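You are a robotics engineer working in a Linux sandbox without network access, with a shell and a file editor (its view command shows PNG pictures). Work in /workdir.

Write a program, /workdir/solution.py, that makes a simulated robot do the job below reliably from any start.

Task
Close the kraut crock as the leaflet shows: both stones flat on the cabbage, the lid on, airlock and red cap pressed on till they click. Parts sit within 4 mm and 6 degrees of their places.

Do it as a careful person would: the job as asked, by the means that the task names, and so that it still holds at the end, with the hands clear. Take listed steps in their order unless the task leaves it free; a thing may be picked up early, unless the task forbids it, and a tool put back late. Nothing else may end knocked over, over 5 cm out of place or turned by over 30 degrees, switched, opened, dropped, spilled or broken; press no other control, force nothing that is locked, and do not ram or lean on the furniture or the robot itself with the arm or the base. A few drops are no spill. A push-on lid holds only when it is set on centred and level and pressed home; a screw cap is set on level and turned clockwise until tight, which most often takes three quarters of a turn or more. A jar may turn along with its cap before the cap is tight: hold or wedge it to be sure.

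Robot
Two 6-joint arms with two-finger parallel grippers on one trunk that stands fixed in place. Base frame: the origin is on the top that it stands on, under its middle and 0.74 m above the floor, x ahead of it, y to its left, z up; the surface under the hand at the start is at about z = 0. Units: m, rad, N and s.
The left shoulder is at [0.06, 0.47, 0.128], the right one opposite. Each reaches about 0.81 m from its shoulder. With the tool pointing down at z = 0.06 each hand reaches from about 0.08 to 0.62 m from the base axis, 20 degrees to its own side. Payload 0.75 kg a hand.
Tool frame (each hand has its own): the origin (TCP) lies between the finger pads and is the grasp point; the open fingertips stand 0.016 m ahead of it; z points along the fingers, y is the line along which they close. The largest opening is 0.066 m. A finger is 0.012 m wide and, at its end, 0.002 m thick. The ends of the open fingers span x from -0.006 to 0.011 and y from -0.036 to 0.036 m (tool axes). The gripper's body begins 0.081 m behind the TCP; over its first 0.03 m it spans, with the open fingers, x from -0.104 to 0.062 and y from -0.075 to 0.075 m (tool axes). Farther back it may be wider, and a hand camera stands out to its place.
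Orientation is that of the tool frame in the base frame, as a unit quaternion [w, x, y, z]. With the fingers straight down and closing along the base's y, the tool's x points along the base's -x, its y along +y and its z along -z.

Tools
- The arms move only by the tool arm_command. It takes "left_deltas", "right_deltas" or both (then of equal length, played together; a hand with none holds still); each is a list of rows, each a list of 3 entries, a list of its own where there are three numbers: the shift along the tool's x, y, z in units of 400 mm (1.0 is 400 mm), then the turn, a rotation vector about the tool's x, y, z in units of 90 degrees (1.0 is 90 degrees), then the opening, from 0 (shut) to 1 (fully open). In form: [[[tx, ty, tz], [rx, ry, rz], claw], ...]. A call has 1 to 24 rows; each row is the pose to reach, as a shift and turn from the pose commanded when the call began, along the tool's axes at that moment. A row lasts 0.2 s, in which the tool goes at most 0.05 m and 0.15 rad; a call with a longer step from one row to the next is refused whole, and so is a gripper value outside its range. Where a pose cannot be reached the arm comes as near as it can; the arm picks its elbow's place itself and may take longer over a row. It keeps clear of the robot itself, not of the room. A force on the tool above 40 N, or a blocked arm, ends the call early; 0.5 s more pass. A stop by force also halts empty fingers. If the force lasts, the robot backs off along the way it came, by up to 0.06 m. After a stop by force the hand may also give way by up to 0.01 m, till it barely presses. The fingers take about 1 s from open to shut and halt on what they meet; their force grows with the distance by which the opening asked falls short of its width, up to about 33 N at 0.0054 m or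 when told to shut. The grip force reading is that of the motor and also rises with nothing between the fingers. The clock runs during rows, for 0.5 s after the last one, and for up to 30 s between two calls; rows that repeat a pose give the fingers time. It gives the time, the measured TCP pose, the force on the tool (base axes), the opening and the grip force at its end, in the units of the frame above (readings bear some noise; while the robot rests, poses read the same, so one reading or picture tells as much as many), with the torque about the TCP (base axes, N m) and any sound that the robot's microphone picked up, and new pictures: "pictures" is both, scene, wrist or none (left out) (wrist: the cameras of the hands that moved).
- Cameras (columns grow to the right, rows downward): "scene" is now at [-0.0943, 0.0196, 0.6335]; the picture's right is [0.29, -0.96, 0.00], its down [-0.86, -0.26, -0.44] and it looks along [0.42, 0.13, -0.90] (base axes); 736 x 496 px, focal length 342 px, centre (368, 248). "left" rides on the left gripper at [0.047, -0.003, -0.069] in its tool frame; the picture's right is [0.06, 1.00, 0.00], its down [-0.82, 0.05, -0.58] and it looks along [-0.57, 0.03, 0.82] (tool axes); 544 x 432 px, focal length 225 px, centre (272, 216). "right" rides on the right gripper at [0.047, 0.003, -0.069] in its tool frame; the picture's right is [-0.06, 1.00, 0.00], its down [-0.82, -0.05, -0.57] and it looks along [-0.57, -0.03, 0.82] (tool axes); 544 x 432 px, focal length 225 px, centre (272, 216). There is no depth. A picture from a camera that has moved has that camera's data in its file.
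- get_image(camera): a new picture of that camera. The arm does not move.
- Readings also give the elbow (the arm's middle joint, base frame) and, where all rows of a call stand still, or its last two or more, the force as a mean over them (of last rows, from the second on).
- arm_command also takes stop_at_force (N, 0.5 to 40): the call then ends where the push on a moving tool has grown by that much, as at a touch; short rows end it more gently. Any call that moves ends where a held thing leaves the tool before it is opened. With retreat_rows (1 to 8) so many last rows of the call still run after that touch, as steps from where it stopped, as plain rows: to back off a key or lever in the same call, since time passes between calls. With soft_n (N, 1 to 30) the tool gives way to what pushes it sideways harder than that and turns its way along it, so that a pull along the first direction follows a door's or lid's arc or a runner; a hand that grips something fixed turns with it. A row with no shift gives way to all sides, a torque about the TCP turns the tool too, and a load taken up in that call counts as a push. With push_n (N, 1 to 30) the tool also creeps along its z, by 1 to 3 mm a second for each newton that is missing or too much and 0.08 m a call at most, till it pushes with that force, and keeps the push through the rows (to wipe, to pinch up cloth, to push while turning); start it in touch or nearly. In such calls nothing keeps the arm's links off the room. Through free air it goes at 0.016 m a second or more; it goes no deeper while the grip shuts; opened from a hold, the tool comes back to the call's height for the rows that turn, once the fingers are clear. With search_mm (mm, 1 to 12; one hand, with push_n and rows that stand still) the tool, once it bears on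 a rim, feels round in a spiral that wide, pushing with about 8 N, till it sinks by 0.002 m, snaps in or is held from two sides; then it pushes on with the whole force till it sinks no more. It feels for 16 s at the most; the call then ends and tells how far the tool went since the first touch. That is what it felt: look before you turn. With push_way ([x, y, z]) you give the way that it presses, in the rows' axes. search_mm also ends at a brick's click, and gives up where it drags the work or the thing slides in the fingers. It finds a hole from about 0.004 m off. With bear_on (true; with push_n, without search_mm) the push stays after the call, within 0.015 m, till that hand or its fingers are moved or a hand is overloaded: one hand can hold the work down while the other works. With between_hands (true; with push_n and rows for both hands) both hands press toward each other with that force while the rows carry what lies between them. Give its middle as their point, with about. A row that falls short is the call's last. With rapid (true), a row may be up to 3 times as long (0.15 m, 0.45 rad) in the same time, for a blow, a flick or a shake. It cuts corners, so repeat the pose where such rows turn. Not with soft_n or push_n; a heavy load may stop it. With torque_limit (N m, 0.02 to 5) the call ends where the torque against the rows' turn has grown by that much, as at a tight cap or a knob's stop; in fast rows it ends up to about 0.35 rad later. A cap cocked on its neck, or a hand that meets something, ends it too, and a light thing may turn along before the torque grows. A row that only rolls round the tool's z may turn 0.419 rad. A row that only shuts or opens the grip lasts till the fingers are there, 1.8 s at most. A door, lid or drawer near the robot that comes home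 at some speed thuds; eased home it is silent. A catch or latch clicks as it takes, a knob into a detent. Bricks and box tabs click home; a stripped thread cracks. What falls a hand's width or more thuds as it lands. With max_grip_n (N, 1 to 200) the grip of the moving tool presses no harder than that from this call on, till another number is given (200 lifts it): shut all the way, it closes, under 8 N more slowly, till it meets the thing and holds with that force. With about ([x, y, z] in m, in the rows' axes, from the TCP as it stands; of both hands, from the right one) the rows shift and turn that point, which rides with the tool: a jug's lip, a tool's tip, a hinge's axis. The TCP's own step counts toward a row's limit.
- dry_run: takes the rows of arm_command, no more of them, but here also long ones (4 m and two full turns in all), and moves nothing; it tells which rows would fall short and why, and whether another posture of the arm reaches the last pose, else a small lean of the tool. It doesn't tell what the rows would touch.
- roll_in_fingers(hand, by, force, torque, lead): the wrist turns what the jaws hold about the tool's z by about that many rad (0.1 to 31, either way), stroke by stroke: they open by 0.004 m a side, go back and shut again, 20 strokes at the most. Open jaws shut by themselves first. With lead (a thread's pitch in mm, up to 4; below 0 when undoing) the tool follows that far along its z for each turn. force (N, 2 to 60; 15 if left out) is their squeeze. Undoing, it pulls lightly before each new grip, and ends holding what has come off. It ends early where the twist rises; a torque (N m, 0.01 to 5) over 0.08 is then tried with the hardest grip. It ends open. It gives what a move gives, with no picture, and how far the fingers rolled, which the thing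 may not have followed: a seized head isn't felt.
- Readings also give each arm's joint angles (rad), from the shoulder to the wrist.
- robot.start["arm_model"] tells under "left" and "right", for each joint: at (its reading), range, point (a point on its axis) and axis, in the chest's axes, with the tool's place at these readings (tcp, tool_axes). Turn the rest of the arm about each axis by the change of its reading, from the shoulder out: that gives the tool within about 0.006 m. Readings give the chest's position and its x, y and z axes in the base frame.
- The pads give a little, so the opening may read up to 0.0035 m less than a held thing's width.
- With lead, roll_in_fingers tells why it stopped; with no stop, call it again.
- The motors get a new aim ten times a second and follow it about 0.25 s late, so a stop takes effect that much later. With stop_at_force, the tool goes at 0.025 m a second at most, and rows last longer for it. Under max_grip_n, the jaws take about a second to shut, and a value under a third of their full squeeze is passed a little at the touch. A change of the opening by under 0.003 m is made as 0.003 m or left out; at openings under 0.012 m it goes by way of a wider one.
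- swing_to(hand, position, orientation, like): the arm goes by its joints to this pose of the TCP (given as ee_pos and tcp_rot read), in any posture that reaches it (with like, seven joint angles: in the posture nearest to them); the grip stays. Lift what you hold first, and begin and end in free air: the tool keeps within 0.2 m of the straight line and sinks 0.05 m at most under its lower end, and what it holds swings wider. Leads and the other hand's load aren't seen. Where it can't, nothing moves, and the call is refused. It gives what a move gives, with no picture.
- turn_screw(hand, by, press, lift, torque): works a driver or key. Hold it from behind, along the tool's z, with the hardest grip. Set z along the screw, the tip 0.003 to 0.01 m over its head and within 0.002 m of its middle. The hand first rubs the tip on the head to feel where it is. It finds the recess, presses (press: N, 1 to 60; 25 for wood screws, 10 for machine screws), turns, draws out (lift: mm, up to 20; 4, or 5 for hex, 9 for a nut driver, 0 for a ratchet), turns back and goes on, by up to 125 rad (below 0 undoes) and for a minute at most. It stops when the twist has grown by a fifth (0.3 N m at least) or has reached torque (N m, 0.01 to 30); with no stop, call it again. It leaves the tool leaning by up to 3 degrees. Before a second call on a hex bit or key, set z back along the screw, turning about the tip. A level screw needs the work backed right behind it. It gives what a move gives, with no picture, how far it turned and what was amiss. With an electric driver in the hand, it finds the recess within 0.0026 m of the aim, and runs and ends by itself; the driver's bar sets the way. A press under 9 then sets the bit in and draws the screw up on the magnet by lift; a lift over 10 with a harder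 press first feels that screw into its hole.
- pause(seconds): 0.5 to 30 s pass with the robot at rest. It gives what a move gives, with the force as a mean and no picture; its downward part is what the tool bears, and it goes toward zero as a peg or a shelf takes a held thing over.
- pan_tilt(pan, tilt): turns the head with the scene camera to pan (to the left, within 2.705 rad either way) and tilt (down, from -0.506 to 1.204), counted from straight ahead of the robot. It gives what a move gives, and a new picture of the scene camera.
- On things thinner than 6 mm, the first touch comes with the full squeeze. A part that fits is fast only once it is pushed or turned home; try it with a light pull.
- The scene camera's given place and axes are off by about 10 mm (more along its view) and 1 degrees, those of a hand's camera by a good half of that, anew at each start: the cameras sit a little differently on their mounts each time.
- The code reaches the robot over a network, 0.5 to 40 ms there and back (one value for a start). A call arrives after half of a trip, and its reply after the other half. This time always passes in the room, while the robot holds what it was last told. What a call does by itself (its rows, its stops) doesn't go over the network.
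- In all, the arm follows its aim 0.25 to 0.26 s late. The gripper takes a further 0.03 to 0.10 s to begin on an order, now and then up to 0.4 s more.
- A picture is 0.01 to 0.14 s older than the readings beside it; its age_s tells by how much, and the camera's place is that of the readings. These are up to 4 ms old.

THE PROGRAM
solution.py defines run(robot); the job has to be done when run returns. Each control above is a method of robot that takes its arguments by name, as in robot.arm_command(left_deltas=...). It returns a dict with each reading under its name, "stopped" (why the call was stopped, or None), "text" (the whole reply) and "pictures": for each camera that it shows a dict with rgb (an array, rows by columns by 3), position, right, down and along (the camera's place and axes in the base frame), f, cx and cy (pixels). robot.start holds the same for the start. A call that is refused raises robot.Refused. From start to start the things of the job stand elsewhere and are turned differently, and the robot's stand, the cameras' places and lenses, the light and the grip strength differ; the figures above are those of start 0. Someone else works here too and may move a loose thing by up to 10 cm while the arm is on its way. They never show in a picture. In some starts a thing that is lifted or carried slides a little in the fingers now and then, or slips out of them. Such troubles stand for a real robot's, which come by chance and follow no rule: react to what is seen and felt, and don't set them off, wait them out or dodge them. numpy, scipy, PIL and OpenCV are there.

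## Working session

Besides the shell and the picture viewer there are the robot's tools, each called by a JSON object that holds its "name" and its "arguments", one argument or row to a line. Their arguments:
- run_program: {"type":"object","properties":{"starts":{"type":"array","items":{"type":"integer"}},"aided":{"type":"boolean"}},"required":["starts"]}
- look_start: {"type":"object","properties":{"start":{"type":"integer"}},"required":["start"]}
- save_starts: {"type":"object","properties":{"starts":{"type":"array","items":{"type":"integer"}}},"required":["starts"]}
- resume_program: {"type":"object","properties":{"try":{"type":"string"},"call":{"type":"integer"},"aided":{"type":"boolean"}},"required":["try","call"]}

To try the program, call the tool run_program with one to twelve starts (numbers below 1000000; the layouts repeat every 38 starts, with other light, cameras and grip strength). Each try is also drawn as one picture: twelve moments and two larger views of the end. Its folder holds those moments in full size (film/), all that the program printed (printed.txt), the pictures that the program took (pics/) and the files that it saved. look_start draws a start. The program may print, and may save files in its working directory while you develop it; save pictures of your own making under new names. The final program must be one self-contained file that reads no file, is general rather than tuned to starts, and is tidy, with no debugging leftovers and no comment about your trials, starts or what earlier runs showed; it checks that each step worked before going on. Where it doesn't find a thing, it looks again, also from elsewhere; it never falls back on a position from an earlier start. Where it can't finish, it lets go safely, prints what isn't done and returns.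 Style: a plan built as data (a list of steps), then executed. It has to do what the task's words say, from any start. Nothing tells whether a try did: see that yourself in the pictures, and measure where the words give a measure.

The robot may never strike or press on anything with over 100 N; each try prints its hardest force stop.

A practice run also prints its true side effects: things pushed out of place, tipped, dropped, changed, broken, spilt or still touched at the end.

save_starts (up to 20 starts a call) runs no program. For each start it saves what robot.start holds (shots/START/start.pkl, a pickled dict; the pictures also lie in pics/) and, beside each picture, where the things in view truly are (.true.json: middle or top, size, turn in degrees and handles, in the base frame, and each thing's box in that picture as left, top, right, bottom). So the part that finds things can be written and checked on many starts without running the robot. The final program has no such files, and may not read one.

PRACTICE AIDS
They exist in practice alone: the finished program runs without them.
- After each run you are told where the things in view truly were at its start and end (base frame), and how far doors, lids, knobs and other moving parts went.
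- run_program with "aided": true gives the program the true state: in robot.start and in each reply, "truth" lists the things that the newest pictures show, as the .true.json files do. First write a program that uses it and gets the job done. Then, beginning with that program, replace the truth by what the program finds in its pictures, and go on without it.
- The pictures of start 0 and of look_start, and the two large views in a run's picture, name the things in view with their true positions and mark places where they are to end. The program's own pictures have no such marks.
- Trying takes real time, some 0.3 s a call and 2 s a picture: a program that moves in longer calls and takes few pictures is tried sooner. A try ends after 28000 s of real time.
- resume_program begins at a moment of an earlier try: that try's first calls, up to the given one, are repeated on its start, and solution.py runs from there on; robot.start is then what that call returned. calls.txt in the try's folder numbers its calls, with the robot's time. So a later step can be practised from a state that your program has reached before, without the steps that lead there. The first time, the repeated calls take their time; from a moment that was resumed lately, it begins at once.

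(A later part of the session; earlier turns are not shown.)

```bash
cd /workdir/dev; cat src/a_base.py src/f_rig.py src/h_world.py
```

```text
import contextlib
import itertools
from typing import NamedTuple

import cv2
import numpy as np
from scipy.spatial.transform import Rotation

EX, EY, EZ = np.eye(3)
DOWN = np.diag([-1.0, 1.0, -1.0])  # the axes of a tool that points straight down
DEG = np.pi / 180
MM = 0.001


# ---------------------------------------------------------------- the plan

class Step(NamedTuple):
    part: str
    onto: str  # None for the table
    height: float  # of the seat, above the underside of what the part goes onto
    way: tuple  # where the part halts for a look: (y, z) from its seat, and how closely, in millimetres
    landmarks: tuple = ()  # what shows the hand's camera where the seat is; without any the scene camera helps
    facing: str = None  # the part whose flat edge it has to face
    clicks: bool = False
    leeway: float = 3.5 * MM  # how far from the middle of its seat it may seem to sit


STONE_WAY = ((-6, 85, None), (-6, 60, 2.5), (-1, 21, 1.5), (0, 5, 1.5))
LID_WAY = ((0, 40, None), (0, 14, 1.5))
AIRLOCK_WAY = ((45, 38, None), (0, 26, 1.2), (0, 17, 1.5), (0, 10, None))
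CAP_WAY = ((0, 40, None), (0, 15, 1.2), (0, 7, None))
TABLE_WAY = ((0, 35, None), (0, 7, 3))

PLAN = [
    Step('stone 1', 'crock', 72 * MM, STONE_WAY, landmarks=('crock',), facing='stone 2'),
    Step('stone 2', 'crock', 72 * MM, STONE_WAY, landmarks=('crock', 'stone 1'), facing='stone 1'),
    Step('lid', 'crock', 117 * MM, LID_WAY, leeway=12 * MM),
    Step('airlock', 'lid', 19.2 * MM, AIRLOCK_WAY, landmarks=('lid',), clicks=True),
    Step('cap', 'airlock', 66 * MM, CAP_WAY, landmarks=('lid', 'airlock'), clicks=True),
]


# ---------------------------------------------------------------- geometry

def rot(vector):
    return cv2.Rodrigues(np.asarray(vector, float).reshape(3, 1))[0]


def rotvec(matrix):
    return Rotation.from_matrix(matrix).as_rotvec()


def spin(axis, angles):
    """Rotations about x, y or z (axis 0, 1 or 2), one for each angle."""
    first, second = (axis + 1) % 3, (axis + 2) % 3
    out = np.zeros(np.shape(angles) + (3, 3))
    out[..., axis, axis] = 1
    out[..., first, first] = out[..., second, second] = np.cos(angles)
    out[..., second, first], out[..., first, second] = np.sin(angles), -np.sin(angles)
    return out


def pose(rotation=None, place=(0, 0, 0)):
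    """A 4 x 4 frame, or a stack of them."""
    rotation = np.eye(3) if rotation is None else rotation
    out = np.zeros(np.broadcast_shapes(np.shape(rotation)[:-2], np.shape(place)[:-1]) + (4, 4))
    out[..., :3, :3], out[..., :3, 3], out[..., 3, 3] = rotation, place, 1
    return out


def inv(frame):
    return np.linalg.inv(frame)


def apply(frame, points):
    place = frame[:3, 3] if frame.ndim == 2 else frame[..., None, :3, 3]
    return np.asarray(points) @ np.swapaxes(frame[..., :3, :3], -1, -2) + place


def nudged(frame, twist):
    """The frame shifted by twist[:3] and turned about its own origin by twist[3:] (outer axes)."""
    return pose(rot(twist[3:]) @ frame[:3, :3], frame[:3, 3] + twist[:3])


def shifted(frame, offset):
    return pose(frame[..., :3, :3], frame[..., :3, 3] + offset)


def backed(frame, distance):
    """The frame drawn back along its own z."""
    return frame @ pose(None, -EZ * distance)


def twist_between(start, end):
    return np.r_[end[:3, 3] - start[:3, 3], rotvec(end[:3, :3] @ start[:3, :3].T)]


def norm(vector):
    return float(np.linalg.norm(vector))


def unit(vectors):
    return vectors / (np.linalg.norm(vectors, axis=-1, keepdims=True) + 1e-12)


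def heading(angle):
    return np.array([np.cos(angle), np.sin(angle), 0.0])


def bearing(vector):
    return float(np.arctan2(vector[1], vector[0]))


# ---------------------------------------------------------------- the robot: hands and cameras

FULL_OPENING = 0.066
JOINT_ERRORS = (1.5, 0.5, 0.5, 3, 2, 3)
WANDER = sigmas(1.0, 0.3)
SCENE_CAMERA_ERROR = sigmas((8, 8, 14), 1)
HEAD_TILT = 1.0


class Trouble(Exception):
    """A step did not go as planned."""


class Blocked(Trouble):
    """There is no free way for a hand."""


class Hand:
    """One arm with its gripper: joints is what it reads, aim what it was last told."""

    def __init__(self, rig, name, start):
        self.rig, self.belief, self.name, self.camera = rig, rig.belief, name, name + ' camera'
        self.arm = Arm(np.add(start['arm_model'][name]['point'][1], start['chest position']))
        self.joints = np.delete(start[name + '_joint angles'], 2)
        self.load, self.opening, self.asked = 0.0, FULL_OPENING, FULL_OPENING
        self.aim = self.arm.aim(self.joints, 0, self.load)
        self.home = self.arm.solve(self.arm.foot @ pose(DOWN, (0.22, 0, 0.28)))
        self.shunned = []  # postures in which something went wrong
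        self.links = [f'{name} link {k}' for k in range(6)]
        for link, parent, axis, error in zip(self.links, [None] + self.links, JOINT_AXES, JOINT_ERRORS):
            shift, skew = (0.4, 0.1) if parent else (2, 0.3)
            self.belief.put(link, parent, np.eye(4), sigmas(shift, skew + np.eye(3)[axis] * error))
        self.belief.put(name, self.links[-1], LINK_TO_TOOL, WANDER)
        self.read(start)
        mount = inv(self.tool) @ camera_frame(start['pictures'][name])
        self.belief.put(self.camera, name, mount, sigmas(5, 0.45))

    @property
    def tool(self):
        return self.belief.where(self.name)

    @property
    def posture(self):
        """The joint angles with what was learnt about their errors."""
        errors = [rotvec(self.belief.fix[link][:3, :3])[axis] for link, axis in zip(self.links, JOINT_AXES)]
        return self.joints + errors * self.arm.senses

    @property
    def at_home(self):
        return abs(self.home - self.posture).max() < 0.2

    def read(self, reply):
        turn = Rotation.from_quat(np.roll(reply[self.name + '_tcp_rot'], -1)).as_matrix()
        joints = np.delete(reply[self.name + '_joint angles'], 2)
        miss = twist_between(self.arm.tool(joints), pose(turn, reply[self.name + '_ee_pos']))
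        joints = joints + self.arm.correction(joints, miss, 0.01)
        self.belief.fade(self.name, np.exp(-norm(joints - self.joints)), WANDER)
        self.belief.told.update(zip(self.links, self.arm.links(joints)))
        self.joints, self.opening = joints, reply[self.name + '_opening']

    def joints_for(self, tool, joints):
        """The readings, near joints, at which the tool truly stands as given."""
        for _ in range(12):
            frames = [link @ self.belief.fix[name] for name, link in zip(self.links, self.arm.links(joints))]
            reached = np.linalg.multi_dot(frames + [LINK_TO_TOOL, self.belief.fix[self.name]])
            joints = joints + self.arm.correction(joints, twist_between(reached, tool), 0.02)
        return joints

    def rows(self, aims):
        """The argument of a call that leads through these joint angles."""
        start = inv(self.arm.tool(self.aim))
        rows = [[(step[:3, 3] / 0.4).tolist(), (rotvec(step[:3, :3]) * 2 / np.pi).tolist(), self.asked / FULL_OPENING]
                for step in start @ self.arm.tool(np.array(aims))]
        return {self.name + '_deltas': rows}

    def meets_body(self, via, goal):
        """Ask the robot, without moving, if it would keep the arm from these joint angles."""
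        aims = [*np.linspace(self.aim, via, 13)[1:], self.arm.aim(goal, goal - via, 0)]
        try:
            return 'body' in self.rig.robot.dry_run(**self.rows(aims))['text']
        except self.rig.robot.Refused:
            return False

    def play(self, aims):
        """Send these joint angles, one set for each row, and return the reply."""
        reply = self.rig.call('arm_command', **self.rows(aims))
        self.aim = self.joints if reply['stopped'] else aims[-1]
        if 'out of reach' in reply['text']:
            self.rest()
        return reply

    def _paced(self, corners, speed):
        """Joint angles along the corners, a row apart, easing in and out."""
        dense = np.vstack([np.linspace(a, b, 40) for a, b in zip(corners, corners[1:])])
        tools = self.arm.tool(dense)
        shifts = np.linalg.norm(np.diff(tools[:, :3, 3], axis=0), axis=1)
        turns = np.linalg.norm(np.diff(tools[:, :3, :3], axis=0), axis=(1, 2)) / np.sqrt(2)
        swings = abs(np.diff(dense, axis=0)).max(1)
        clock = np.r_[0, np.cumsum(np.max([shifts / (0.2 * speed), turns / 0.115, swings / 0.15], axis=0) + 1e-9)]
        count = int(np.ceil(clock[-1] + min(2, clock[-1])))
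        strides = np.minimum(np.minimum(np.arange(1, count + 1), np.arange(count, 0, -1)), 3)
        times = np.cumsum(strides) / strides.sum() * clock[-1]
        return np.array([np.interp(times, clock, column) for column in dense.T]).T

    def follow(self, corners, speed=0.15):
        """Move through free air by way of these joint angles."""
        path = self._paced([self.joints, *corners], speed)
        trends = np.diff([self.joints, *path], axis=0) * len(path)
        aims = [self.arm.aim(joints, trend, self.load) for joints, trend in zip(path, trends)]
        for part in np.array_split(aims + aims[-1:], 1 + len(aims) // 24):
            reply = self.play(part)
            if reply['stopped']:
                raise Trouble(f'the {self.name} hand was stopped: {reply["stopped"]}')
        if abs(path[-1] - self.joints).max() > 0.08:
            raise Trouble(f'the {self.name} arm fell short')
        self.aim = self.aim - 0.4 * np.clip(path[-1] - self.joints, -0.02, 0.02)

    def move(self, tool, speed=0.08):
        """Move the tool along a short straight line."""
        start, corners = self.tool, [self.joints]
        for share in (0.25, 0.5, 0.75, 1):
            corners.append(self.joints_for(nudged(start, share * twist_between(start, tool)), corners[-1]))
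        self.follow(corners[1:], speed)

    def press(self, tool, force):
        """Press down with this force, keeping over the given frame."""
        joints = self.joints_for(shifted(tool, EZ * (self.tool - tool)[2, 3]), self.joints)
        trend = self.arm.correction(joints, np.r_[-0.02 * EZ * (force > 0), 0, 0, 0], 0.01)
        aim = self.arm.aim(joints, trend, -force)
        return not self.play([*np.linspace(self.aim, aim, 5)[1:], aim, aim, aim])['stopped']

    def rest(self):
        """Tell the arm to stay just where it is."""
        tool = self.arm.tool(self.arm.aim(self.joints, 0, self.load))
        self.aim = self.arm.aim(self.joints, 0, self.load)
        self.rig.call('swing_to', hand=self.name, position=tool[:3, 3].tolist(),
                      orientation=np.roll(Rotation.from_matrix(tool[:3, :3]).as_quat(), 1).tolist(),
                      like=np.insert(self.aim, 2, 0).tolist())

    def grip(self, opening):
        self.asked = float(np.clip(opening, 0, FULL_OPENING))
        self.play([self.arm.aim(self.joints, 0, self.load)] * 8)


class Rig:
    """The robot, and what is believed about it and the things around it."""

    def __init__(self, robot):
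        self.robot, self.belief, self.reply = robot, Belief(), robot.start
        self.hands = [Hand(self, name, robot.start) for name in ('left', 'right')]
        self.belief.put('scene camera', None, np.eye(4), SCENE_CAMERA_ERROR)
        self.pan, self.clicked = None, False

    def call(self, control, **arguments):
        try:
            self.reply = getattr(self.robot, control)(**arguments)
        except self.robot.Refused as refusal:
            raise Trouble(f'{control} was refused: {refusal}') from refusal
        for hand in self.hands:
            hand.read(self.reply)
        self.clicked |= any(line.startswith('heard') and ('snap' in line or 'click' in line)
                            for line in self.reply['text'].splitlines())
        return self.reply

    def picture(self, camera):
        return self.robot.get_image(camera=camera)['pictures'][camera]

    def calibrate(self, hand):
        """Learn from the outline of the fingers how the hand's camera sits."""
        sight = Sight(self.picture(hand.name), hand.name, darks_only=True)
        pair = hand.name, hand.camera
        match = fit(sight, Fingers(hand.opening), self.belief.where(*pair), self.belief.spread(*pair))
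        if match.quality > 0.55:
            self.belief.learn(*pair, match)
        return match.quality > 0.55

    def hand_sight(self, hand):
        sight = Sight(self.picture(hand.name), hand.name)
        sight.hidden = Fingers(hand.opening).shadow(sight, self.belief.where(hand.name, hand.camera))
        return sight

    def scene_sight(self, pan=0.0):
        if pan == self.pan:
            sight = Sight(self.picture('scene'))
        else:
            sight = Sight(self.call('pan_tilt', pan=pan, tilt=HEAD_TILT)['pictures']['scene'])
            self.belief.fade('scene camera', 0.98, SCENE_CAMERA_ERROR)
            self.pan = pan
        self.belief.told[sight.camera] = sight.told
        view = self.belief.where(None, sight.camera)
        balls = [ball for hand in self.hands for ball in zip(hand.arm.balls(hand.posture, hand.opening), BALL_RADII)]
        balls += [(share * MAST_TOP, MAST_RADIUS if share else MAST_FOOT_RADIUS) for share in np.linspace(0, 1, 16)]
        rings = [circle(radius, apply(view, middle), radius)[0] for middle, radius in balls]
        feet = [apply(view @ hand.arm.foot, hull(ARM_FOOT)) for hand in self.hands]
        sight.hidden = sight.silhouettes(rings + feet)
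        return sight


# ---------------------------------------------------------------- keeping track of the things

GOOD_FIT, GOOD_FIND, SURPRISING = 0.52, 1.3, 22
SHIFT_LEAD, SWING_LEAD = 0.06, 0.15  # by how much an unexpected fit has to be better than the expected one


def sliding(name, shift, turn):
    """The spread of a thing that slides and turns on a level surface."""
    return sigmas((shift, shift, 0), (0, 0, turn if len(KINDS[name].yaws) > 1 else 0))


class World:
    """Where the things are. A thing is lost until it is found, and again when it is not seen where it should be."""

    def __init__(self, rig):
        self.rig, self.belief, self.lost = rig, rig.belief, set(KINDS)
        self.handled = set()  # parts that have been lifted, and so may lie anywhere

    def knows(self, name):
        return name in self.belief.parent and not self.lost.intersection(self.belief.line(name))

    def held_by(self, hand):
        return next((name for name in KINDS if self.belief.parent.get(name) == hand.name), None)

    def gape_for(self, name):
        handling = KINDS[name].handling
        return handling.let_go if self.belief.parent[name] else handling.gape

    def marker(self, name):
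        """What is seen of a thing: of the closed crock, its lid."""
        return 'lid' if self.belief.parent.get('lid') == name and 'lid' not in self.lost else name

    def screens(self, sight, but):
        return [(kind.shape, self.belief.where(name, sight.camera))
                for name, kind in KINDS.items() if name != but and self.knows(name)]

    def match_near(self, sight, name, screens):
        """The best fit round the expected place; a part in the looking hand may have swung between the pads."""
        pair, shape = (name, sight.camera), KINDS[name].shape
        guess, spread = self.belief.where(*pair), self.belief.spread(*pair)
        match = fit(sight, shape, guess, 2 * spread + np.diag(sigmas(3, 2) ** 2), screens)
        if match.quality < GOOD_FIT or self.belief.surprise(*pair, match) > SURPRISING:
            near = fit(sight, shape, guess, spread, screens)
            match = match if (match.quality - near.quality) * match.share > SHIFT_LEAD else near
        if self.belief.parent[name] == sight.hand is not None and match.quality < GOOD_FIT + SWING_LEAD:
            pads = backed(self.belief.where(sight.hand, sight.camera), -9 * MM)
            swings = pads @ pose(spin(1, np.array([-40, -20, 20, 40]) * DEG)) @ inv(pads) @ guess
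            swung = max((fit(sight, shape, frame, np.diag(sigmas(3, 5) ** 2), screens) for frame in swings),
                        key=lambda each: each.quality)
            if swung.quality > match.quality + SWING_LEAD and swung.share > 0.8 * match.share:
                return swung
        return match

    def observe(self, sight, name):
        """Learn from a thing near its expected place: True if it is there, False if not, None if it is hidden."""
        pair, screens = (name, sight.camera), self.screens(sight, name)
        guess = self.belief.where(*pair)
        expected = Outline(sight, KINDS[name].shape, guess, screens)
        if len(expected.points) < 16 or expected.share < 0.15:
            return None
        match = self.match_near(sight, name, screens)
        if match.quality > GOOD_FIT + 0.08 and match.share > 0.3 and self.belief.surprise(*pair, match) > SURPRISING:
            base = self.belief.line(name)[0]
            if base in KINDS:
                self.belief.loosen(base, sliding(base, 6, 6))
                self.belief.loosen(name, sigmas(1, 1) * (base != name))
            elif self.belief.parent[name] == sight.hand:
                self.belief.loosen(name, sigmas(4, 5 + norm(twist_between(guess, match.frame)[3:]) / DEG))
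        if match.quality < GOOD_FIT or self.belief.surprise(*pair, match) > 2 * SURPRISING:
            return False if expected.share > 0.5 else None
        self.belief.learn(*pair, match)
        return True

    def best_match(self, sight, name, spots, tilt=2):
        """(merit, match, frame) for the best of these (score, frame) pairs."""
        kind, view, screens = KINDS[name], self.belief.where(None, sight.camera), self.screens(sight, name)
        outside = hull(kind.shape)
        turn = both_ways(view[:3, :3]) @ sliding(name, 0, 8)
        best = 0, None, None
        for score, frame in spots:
            guess = view @ frame
            if any(shape.distance(apply(inv(other) @ guess, outside.mean(0))) < 5 * MM for shape, other in screens):
                continue
            ray = np.r_[guess[:3, 3] * 0.02 + unit(guess[:3, 3]) * 0.004, 0, 0, 0]
            spread = np.diag(sigmas(2 + 50 * outside[:, 0].max(), tilt) ** 2) + np.outer(turn, turn)
            match = fit(sight, kind.shape, guess, spread + np.outer(ray, ray), screens)
            merit = score / max(match.share, 0.6) ** 0.5 + match.quality * min(1, 2 * match.share)
            if match.quality > GOOD_FIT and merit > best[0]:
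                best = merit, match, frame
        return best

    def detect(self, sight, name):
        """Look for a lost thing all over the table."""
        marker, view = self.marker(name), self.belief.where(None, sight.camera)
        kind, lift = KINDS[marker], np.eye(4) if marker == name else self.belief.where(marker, name)
        taken = sight.silhouettes([apply(frame, hull(shape)) for shape, frame in self.screens(sight, name)])
        if kind.looks:
            spots = spots_by_tint(sight, view @ pose(None, EZ * lift[2, 3]), kind, taken)
        else:
            spots = spots_by_edges(sight, view, kind.shape, facing_frames(kind))
        merit, match, frame = self.best_match(sight, marker, [(score, spot @ lift) for score, spot in spots])
        if merit < GOOD_FIND:
            return
        if name not in self.belief.parent or self.belief.line(name) != [name] \
                or self.belief.surprise(marker, sight.camera, match) > SURPRISING:
            self.belief.put(name, None, frame @ inv(lift))
            self.belief.loosen(name, sliding(name, 60, 30))
        if self.belief.surprise(marker, sight.camera, match) < 2 * SURPRISING:
            self.belief.learn(marker, sight.camera, match)
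            self.lost.discard(name)

    def detect_at_crock(self, sight, step):
        """Look for a lost part about its seat and on top of the crock, however it lies."""
        name, kind, support, view = step.part, KINDS[step.part], step.onto, self.belief.where(None, sight.camera)
        seat = apply(self.belief.where(support), EZ * step.height)
        top = apply(self.belief.where('crock'), EZ * (0.125 if support == 'crock' else 0.135))
        spots = [spot for frames in (tumbled_frames(seat, 12, 12), tumbled_frames(top, (50, 50, 3), 6) @ kind.rest)
                 for spot in spots_by_edges(sight, view, kind.shape, frames)]
        merit, match, _ = self.best_match(sight, name, spots, tilt=8)
        if merit > GOOD_FIND and match.quality > GOOD_FIT + 0.1:
            self.belief.put(name, support, self.belief.where(sight.camera, support) @ match.frame, sigmas(10, 15))
            self.belief.learn(name, sight.camera, match)
            self.lost.discard(name)

    def review(self, sight):
        """Check the things on the table against a picture, and look for those that are lost."""
        for name in KINDS:
            if self.knows(name) and self.belief.parent[name] is None:
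                if self.observe(sight, self.marker(name)) is False:
                    self.lost.add(name)
        for name in KINDS:
            if name in self.lost and (KINDS[name].looks or not sight.hand):
                self.detect(sight, name)
        for step in PLAN:
            if step.part in self.lost & self.handled and self.knows(step.onto) and sight.hand:
                self.detect_at_crock(sight, step)
```

```bash
cd /workdir/dev; cat src/g_kinds.py src/e_belief.py src/d_arm.py
```

```text
# ---------------------------------------------------------------- the things on the table

class Looks(NamedTuple):
    """How a thing is told from the table, seen from above."""
    lines: list  # corners in millimetres, anticlockwise round what has more of the tint
    level: float  # the height of these lines
    tint: tuple  # weights of red over green, green over blue, and brightness
    glossy: bool = False  # either side of a line may have more of the tint


class Handling(NamedTuple):
    """How a thing is held."""
    grips: np.ndarray  # frames of the tool in that of the thing
    awkward: np.ndarray  # a cost for each grip
    blind: np.ndarray  # a further cost where it gives the hand's camera a poor view of the seat
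    width: float  # the opening that a good grip reads
    gape: float  # the opening before the grip
    let_go: float  # the opening after it
    weight: float
    hold: float = 26  # the push that the grip passes on without sliding


class Kind(NamedTuple):
    shape: object
    looks: Looks  # None for what stands up facing the robot and is found by its edges
    yaws: range = range(1)  # the turns that look different, in degrees
    rest: np.ndarray = np.eye(4)  # how it lies on its spot of the table
    handling: Handling = None
    hollow: Turned = None  # the edges that it shows only when it is upside down


def arc(radius, start=0, end=360):
    return spin(2, np.linspace(start, end, 33) * DEG)[:, :2, 0] * radius


def grips_from_above(point, turns, seating):
    """The fingertips at this point (mm), for each turn and each lean of the hand; the seating leans show the seat."""
    choices = np.array(list(itertools.product(turns, range(-40, 41, 10))))
    turn, pitch = choices.T * DEG
    frames = pose(spin(2, turn) @ spin(1, -pitch) @ DOWN, np.multiply(point, MM))
    blind = np.where(np.isin(choices[:, 1], seating), 0, np.inf)
    return frames @ pose(None, np.array([-2.5, 0, -9]) * MM), 3 * pitch ** 2, blind


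def grips_from_beside(heights, turns, pitches):
    """The tool across the thing's z, its camera toward the foot or away; the first height is the one to seat it by."""
    choices = np.array(list(itertools.product(heights, turns, pitches, (0, 180))))
    height, turn, pitch, roll = (choices * [MM, DEG, DEG, DEG]).T
    frames = pose(spin(2, turn) @ np.array([-EZ, EX, -EY]).T @ spin(1, pitch), np.outer(height, EZ))
    awkward = 6 * turn ** 2 + 3 * pitch ** 2 + (height != height[0])
    blind = np.where((roll == 0) & (pitch > 0) & (height == height[0]), 10 * (pitch - 30 * DEG) ** 2, np.inf)
    return frames @ pose(spin(2, roll)) @ pose(None, np.array([-2, 0, -4]) * MM), awkward, blind


WEIGHT_STONE = Kind(
    STONE, Looks([[*arc(67.7, 2, 178), (67.7, 2)]], 14 * MM, (-8, 0, 1)), range(0, 360, 10),
    handling=Handling(*grips_from_above((0, 30, 25), (0, 180), range(-30, 31, 10)), 13.7 * MM, 36 * MM, 22 * MM, 2.7))
KINDS = {
    'crock': Kind(CROCK, Looks([arc(79), arc(71)], 124 * MM, (4, 3, 1), glossy=True)),
    'leaflet': Kind(LEAFLET, None, range(-130, -49, 5),
                    rest=pose(spin(0, 60 * DEG)) @ pose(None, np.array([0, 152.5, -2]) * MM)),
    'lid': Kind(
        LID, Looks([arc(79)], 12 * MM, (5, 3, 1), glossy=True),
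        handling=Handling(*grips_from_above((0, 0, 31), range(0, 360, 20), range(-20, 41, 10)),
                          39.6 * MM, 60 * MM, 60 * MM, 4)),
    'stone 1': WEIGHT_STONE,
    'stone 2': WEIGHT_STONE,
    'cap': Kind(
        CAP, Looks([arc(20)], 10 * MM, (2, -0.5, 0)),
        handling=Handling(*grips_from_above((0, 0, 10.5), range(0, 360, 10), range(-10, 41, 10)),
                          37.4 * MM, 52 * MM, 60 * MM, 0.05, hold=15), hollow=CAP_HOLLOW),
    'airlock': Kind(
        AIRLOCK, Looks([[(-38, -5), (-16, -5), (-16, -17), (39, -17), (39, 17), (-16, 17), (-16, 5), (-38, 5),
                         (-38, -5)]], 16 * MM, (-3, -1, 0)), range(0, 360, 15),
        rest=pose(np.array([EY, EZ, EX]).T, np.array([-38, 0, 16]) * MM),
        handling=Handling(*grips_from_beside((52, 33, 67), range(-20, 21, 10), range(-25, 36, 10)),
                          30.4 * MM, 43 * MM, 60 * MM, 0.2)),
    'block': Kind(BLOCK, Looks([[(-35, -30), (35, -30), (35, 30), (-35, 30), (-35, -30)]], 28 * MM, (0, 0, 3)),
                  range(0, 180, 10)),
}


# ---------------------------------------------------------------- finding a thing anywhere on the table

MAP_CELL = 3 * MM
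MAP = np.stack(np.meshgrid(np.arange(-0.2, 0.76, MAP_CELL), np.arange(-0.75, 0.75, MAP_CELL), 0), -1)[:, :, 0]


def stencil(lines, yaw, power):
    """A small map of the lines' inward directions, as complex numbers raised to this power."""
    lines = [np.pad(line, ((0, 0), (0, 1))) * MM @ spin(2, yaw).T for line in lines]
    points, ways = joined([stroke(a, b, int(norm(b - a) / MM) + 1) for line in lines for a, b in zip(line, line[1:])])
    cells = np.round(points / MAP_CELL).astype(int)
    half = abs(cells).max()
    out = np.zeros((2 * half + 1, 2 * half + 1), np.complex64)
    np.add.at(out, (cells[:, 1] + half, cells[:, 0] + half), (1j * ways[:, 0] - ways[:, 1]) ** power / len(points))
    return out


def spots_by_tint(sight, view, kind, taken, count=4):
    """(score, frame) of the spots where the picture, laid on the table, best shows the looks of this kind."""
    looks = kind.looks
    pixels = sight.pixels(apply(view, MAP + EZ * looks.level))
    red, green, blue = cv2.split(np.log(sample(sight.smooth, pixels) + 8))
    tints = np.dstack([red - green, green - blue, (red + green + blue) / 3]) * np.float32(looks.tint)
    along_y, along_x = np.gradient(cv2.GaussianBlur(tints, (0, 0), 0.9), axis=(0, 1))
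    power = 2 if looks.glossy else 1
    slope = ((along_x + 1j * along_y) ** power).sum(2)
    slope *= sight.shows(pixels) * (1 - sample(np.float32(taken), pixels)) / np.hypot(abs(slope), 0.1 ** power)
    scores = []
    for yaw in kind.yaws:
        pattern = stencil(looks.lines, yaw * DEG, power)
        scores.append(sum(cv2.filter2D(part(slope), -1, part(pattern), borderType=cv2.BORDER_CONSTANT)
                          for part in (np.real, np.imag)))
    best, turn = np.max(scores, 0), np.argmax(scores, 0)
    for _ in range(count):
        row, column = np.unravel_index(best.argmax(), best.shape)
        yield best[row, column], pose(spin(2, kind.yaws[turn[row, column]] * DEG), MAP[row, column]) @ kind.rest
        cv2.circle(best, (int(column), int(row)), max(8, len(pattern) // 10), 0, -1)


def spots_by_edges(sight, view, shape, frames, count=4):
    """(score, frame) for those of the frames in which the edges of a shape best lie on those of the picture."""
    points, ways = shape.edges(inv(view @ frames[0])[:3, 3], 0.05)
    scores = []
    for some in np.array_split(view @ frames, 1 + len(frames) // 2000):
        pixels, ahead = (sight.pixels(apply(some, each)) for each in (points, points + MM * ways))
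        scores.extend(sight.on_edges(pixels, (ahead - pixels)[..., ::-1] * [1, -1], 3).mean(1))
    scores, corners = np.array(scores), apply(frames, points[::len(points) // 5])
    for _ in range(count):
        best = scores.argmax()
        yield scores[best], frames[best]
        scores[abs(corners - corners[best]).max((1, 2)) < 0.15 * np.ptp(points)] = 0


def facing_frames(kind):
    """Frames all over the table in which a thing of this kind faces the robot."""
    places = MAP[::5, ::5].reshape(-1, 1, 3)
    yaws = np.arctan2(places[..., 1], places[..., 0]) + np.array(kind.yaws) * DEG
    return pose(spin(2, yaws), places).reshape(-1, 4, 4) @ kind.rest


def tumbled_frames(middle, shift, tilt, count=15000):
    """Random frames, turned any way about the vertical, with these standard deviations (mm, degrees)."""
    random = np.random.default_rng(0)
    twists = random.normal(size=(count, 6)) * sigmas(shift, tilt) * random.uniform(0.1, 1.4, (count, 1))
    turns = Rotation.from_rotvec(twists[:, 3:]).as_matrix() @ spin(2, random.uniform(0, 2 * np.pi, count))
    return pose(turns, middle + twists[:, :3])

# ---------------------------------------------------------------- what is known of where things are

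def both_ways(rotation):
    return np.kron(np.eye(2), rotation)


def sigmas(shift, turn):
    """Standard deviations of a twist, from millimetres and degrees (one number or three for each)."""
    return np.r_[np.broadcast_to(shift, 3) * MM, np.broadcast_to(turn, 3) * DEG]


class Belief:
    """A Kalman filter over a tree of frames: links, cameras and parts. The root, None, is the table.

    Each frame lies in its parent at told @ fix. told comes from readings, fix is learnt from pictures.
    """

    def __init__(self):
        self.parent, self.told, self.fix, self.slot = {}, {}, {}, {}
        self.covariance = np.zeros((0, 0))

    def put(self, name, parent, told, spread=np.zeros(6)):
        """Enter a frame anew, with the standard deviations spread in its own axes."""
        if name not in self.slot:
            self.slot[name] = slice(len(self.covariance), len(self.covariance) + 6)
            self.covariance = np.pad(self.covariance, (0, 6))
        self.parent[name], self.told[name], self.fix[name] = parent, told, np.eye(4)
        self.fade(name, 0, spread)

    def line(self, name):
        return [] if name is None else self.line(self.parent[name]) + [name]

    def where(self, name, viewer=None):
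        frame = np.eye(4) if viewer is None else inv(self.where(viewer))
        for link in self.line(name):
            frame = frame @ self.told[link] @ self.fix[link]
        return frame

    def _jacobian(self, name, viewer):
        """How the twist of name against viewer, in the viewer's axes, depends on the errors of all frames."""
        origin, jacobian = self.where(name)[:3, 3], np.zeros((6, len(self.covariance)))
        for sign, end in ((1, name), (-1, viewer)):
            frame = np.eye(4)
            for link in self.line(end):
                frame = frame @ self.told[link] @ self.fix[link]
                block = both_ways(frame[:3, :3])
                block[:3, 3:] = np.cross(frame[:3, :3].T, origin - frame[:3, 3]).T
                jacobian[:, self.slot[link]] += sign * block
        return both_ways(self.where(viewer)[:3, :3].T) @ jacobian

    def spread(self, name, viewer=None):
        jacobian = self._jacobian(name, viewer)
        return jacobian @ self.covariance @ jacobian.T

    def loosen(self, name, spread):
        """Allow for a move of name in its parent, with these standard deviations in the table's axes."""
        turn = both_ways(self.where(name)[:3, :3].T) * spread
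        self.covariance[self.slot[name], self.slot[name]] += turn @ turn.T

    def fade(self, name, keep, spread):
        """Keep only a share of what was learnt about a frame whose error wanders within spread."""
        slot = self.slot[name]
        self.fix[name] = nudged(np.eye(4), keep * twist_between(np.eye(4), self.fix[name]))
        self.covariance[slot] *= keep
        self.covariance[:, slot] *= keep
        self.covariance[slot, slot] += (1 - keep ** 2) * np.diag(spread ** 2)

    def attach(self, name, parent):
        """From now on name moves with parent."""
        local, change = self.where(name, parent), np.eye(len(self.covariance))
        change[self.slot[name]] = both_ways(local[:3, :3].T) @ self._jacobian(name, parent)
        self.covariance = change @ self.covariance @ change.T
        self.parent[name], self.told[name], self.fix[name] = parent, local, np.eye(4)

    def surprise(self, name, viewer, match):
        """The squared distance, in standard deviations, of a match from what was expected."""
        twist = twist_between(self.where(name, viewer), match.frame)
        spread = self.spread(name, viewer) + match.bias
        return twist @ np.linalg.solve(np.eye(6) + match.information @ spread, match.information @ twist)

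    def learn(self, name, viewer, match):
        soften = inv(np.eye(6) + match.information @ match.bias)
        information, pull, total = soften @ match.information, soften @ match.pull, 0 * self.covariance[0]
        for _ in range(2):
            jacobian = self._jacobian(name, viewer)
            shared = self.covariance @ jacobian.T
            gain = shared @ inv(np.eye(6) + information @ jacobian @ shared)
            miss = twist_between(self.where(name, viewer), match.frame) + jacobian @ total
            step = gain @ (information @ miss + pull) - total
            total += step
            for link, slot in self.slot.items():
                self.fix[link] = self.fix[link] @ nudged(np.eye(4), step[slot])
        self.covariance -= gain @ information @ shared.T
        self.covariance = (self.covariance + self.covariance.T) / 2


# ---------------------------------------------------------------- kinematics of an arm

UPPER_LINK, FORE_LINK, HAND_LINK = np.array([0.06, 0, 0.3]), 0.3, 0.1997
LINK_TO_TOOL = pose(spin(1, np.pi / 2), EX * HAND_LINK)
JOINT_AXES = (2, 1, 1, 0, 1, 0)
LINK_MOMENTS = np.array([(0, 0, 0), (0.84, 0, 4.22), (2.24, 0, 0), (0, 0, 0), (0, 0, 0), (0.44, 0, 0.05)])  # N m
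GIVE = np.array([20, 4.4, 4.1, 21, 14, 35]) / 1000  # rad for each N m
SLACK = np.array([4.0, 4.1, 5.0, 1.3, 1.1, 4.4]) / 1000  # rad by which friction holds a joint back
SLACK_UNDER_LOAD = np.array([0.2, 0.36, 0.17, 0.15, 0.11, 0.2])

# Balls (x, y, z, radius) that cover the robot.
FINGER_BALLS = MM * np.array([(3, 0, 11, 5), (2, 1, -2, 9), (0, 4, -18, 13), (-2, 8, -40, 19), (-3, 11, -62, 20)])
PALM_BALLS = MM * np.array([(x, y, -98, 19) for x in (-18, 8) for y in (-58, -29, 0, 29, 58)]
                           + [(54, 0, -71, 13), (-80, 0, -120, 28), (-50, 0, -120, 28), (0, 0, -130, 35),
                              (0, 0, -165, 35), (0, 0, -200, 45)])
FOREARM_BALLS = MM * np.array([(x, 0, 0, 42) for x in (250, 200, 150, 100, 50)] + [(0, 0, 0, 55)])
UPPER_ARM_BALLS = MM * np.array([(0, 0, z, 35) for z in (50, 100, 150, 200, 250)] + [(0, 0, 300, 50)])
BALL_RADII = np.vstack([FINGER_BALLS, FINGER_BALLS, PALM_BALLS, FOREARM_BALLS, UPPER_ARM_BALLS])[:, 3]
MAST_TOP, MAST_RADIUS, MAST_FOOT_RADIUS = np.array([-0.135, 0, 0.45]), 0.03, 0.05


class Arm:
    """Joint angles to frames and back; both take stacks."""

    def __init__(self, shoulder):
        self.shoulder = np.array(shoulder)
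        self.foot = pose(None, self.shoulder * [1, 1, 0])
        self.side = np.sign(shoulder[1])
        self.senses = np.array([-self.side, 1, 1, -self.side, 1, -self.side])

    def links(self, joints):
        """The frame of each link in that of the link before it."""
        angles = joints * self.senses - [0, 0, np.pi / 2, 0, 0, 0]
        places = (self.shoulder, 0 * EX, UPPER_LINK, FORE_LINK * EX, 0 * EX, 0 * EX)
        return [pose(spin(axis, angles[..., k]), places[k]) for k, axis in enumerate(JOINT_AXES)]

    def frames(self, joints):
        """The frames of the six links and of the tool."""
        return list(itertools.accumulate(self.links(joints) + [LINK_TO_TOOL], np.matmul))

    def tool(self, joints):
        return self.frames(joints)[-1]

    def jacobian(self, joints):
        *links, tool = self.frames(joints)
        axes = np.array([link[:3, axis] for link, axis in zip(links, JOINT_AXES)]) * self.senses[:, None]
        return np.vstack([np.cross(axes, [tool[:3, 3] - link[:3, 3] for link in links]).T, axes.T])

    def solve(self, tool):
        """Joint angles with the wrist bent the usual way; NaN where the tool is out of reach."""
        x, y, z = np.moveaxis(tool[..., :3, 3] - HAND_LINK * tool[..., :3, 2] - self.shoulder, -1, 0)
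        upper, crank = norm(UPPER_LINK), np.arctan2(UPPER_LINK[0], UPPER_LINK[2])
        cosine = (x * x + y * y + z * z - upper ** 2 - FORE_LINK ** 2) / (2 * upper * FORE_LINK)
        bend = np.arccos(np.clip(cosine, -1, 1))
        lean = np.arctan2(np.hypot(x, y), z) - np.arctan2(FORE_LINK * np.sin(bend), upper + FORE_LINK * np.cos(bend))
        forearm = spin(2, np.arctan2(y, x)) @ spin(1, lean + bend - np.pi / 2)
        wrist = np.swapaxes(forearm, -1, -2) @ tool[..., :3, :3] @ LINK_TO_TOOL[:3, :3].T
        angles = [np.arctan2(y, x), lean - crank, bend + crank, np.arctan2(wrist[..., 1, 0], -wrist[..., 2, 0]),
                  np.arccos(np.clip(wrist[..., 0, 0], -1, 1)), np.arctan2(wrist[..., 0, 1], wrist[..., 0, 2])]
        return np.where(abs(cosine)[..., None] < 1, np.stack(angles, -1) * self.senses, np.nan)

    def correction(self, joints, twist, damping):
        """The small change of the joint angles that gives the tool this twist."""
        weights = np.array([1, 1, 1, 0.1, 0.1, 0.1])
        jacobian = self.jacobian(joints) * weights[:, None]
        return np.linalg.solve(jacobian.T @ jacobian + damping ** 2 * np.eye(6), jacobian.T @ (twist * weights))

    def aim(self, joints, trend, load):
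        """What to tell the soft, sticky joints so that they come to these angles, moving by trend.

        load is the downward force on the tool; below zero the tool presses down on something.
        """
        links, jacobian = self.frames(joints), self.jacobian(joints)
        moments = np.cumsum([link[:3, :3] @ moment for link, moment in zip(links, LINK_MOMENTS)][::-1], axis=0)[::-1]
        sag = GIVE * ((np.cross(EZ, moments) * jacobian[3:].T).sum(1) - load * jacobian[2])
        return joints - sag + np.tanh(trend / 0.003) * (SLACK + SLACK_UNDER_LOAD * abs(sag))

    def burden(self, joints, load):
        """The torque that the shoulder needs to hold up the arm and its load."""
        *links, tool = self.frames(joints)
        moment = sum(link[..., :3, :3] @ moment for link, moment in zip(links, LINK_MOMENTS))
        return ((moment + load * (tool[..., :3, 3] - self.shoulder)) * links[0][..., :3, 0]).sum(-1)

    def balls(self, joints, opening):
        """The middles of the balls that stand for the hand and the arm; BALL_RADII holds their radii."""
        frames = self.frames(joints)
        finger = FINGER_BALLS[:, :3] + EY * opening / 2
        groups = ((6, finger), (6, finger * [1, -1, 1]), (6, PALM_BALLS), (2, FOREARM_BALLS), (1, UPPER_ARM_BALLS))
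        return np.concatenate([apply(frames[link], balls[:, :3]) for link, balls in groups], axis=-2)
```

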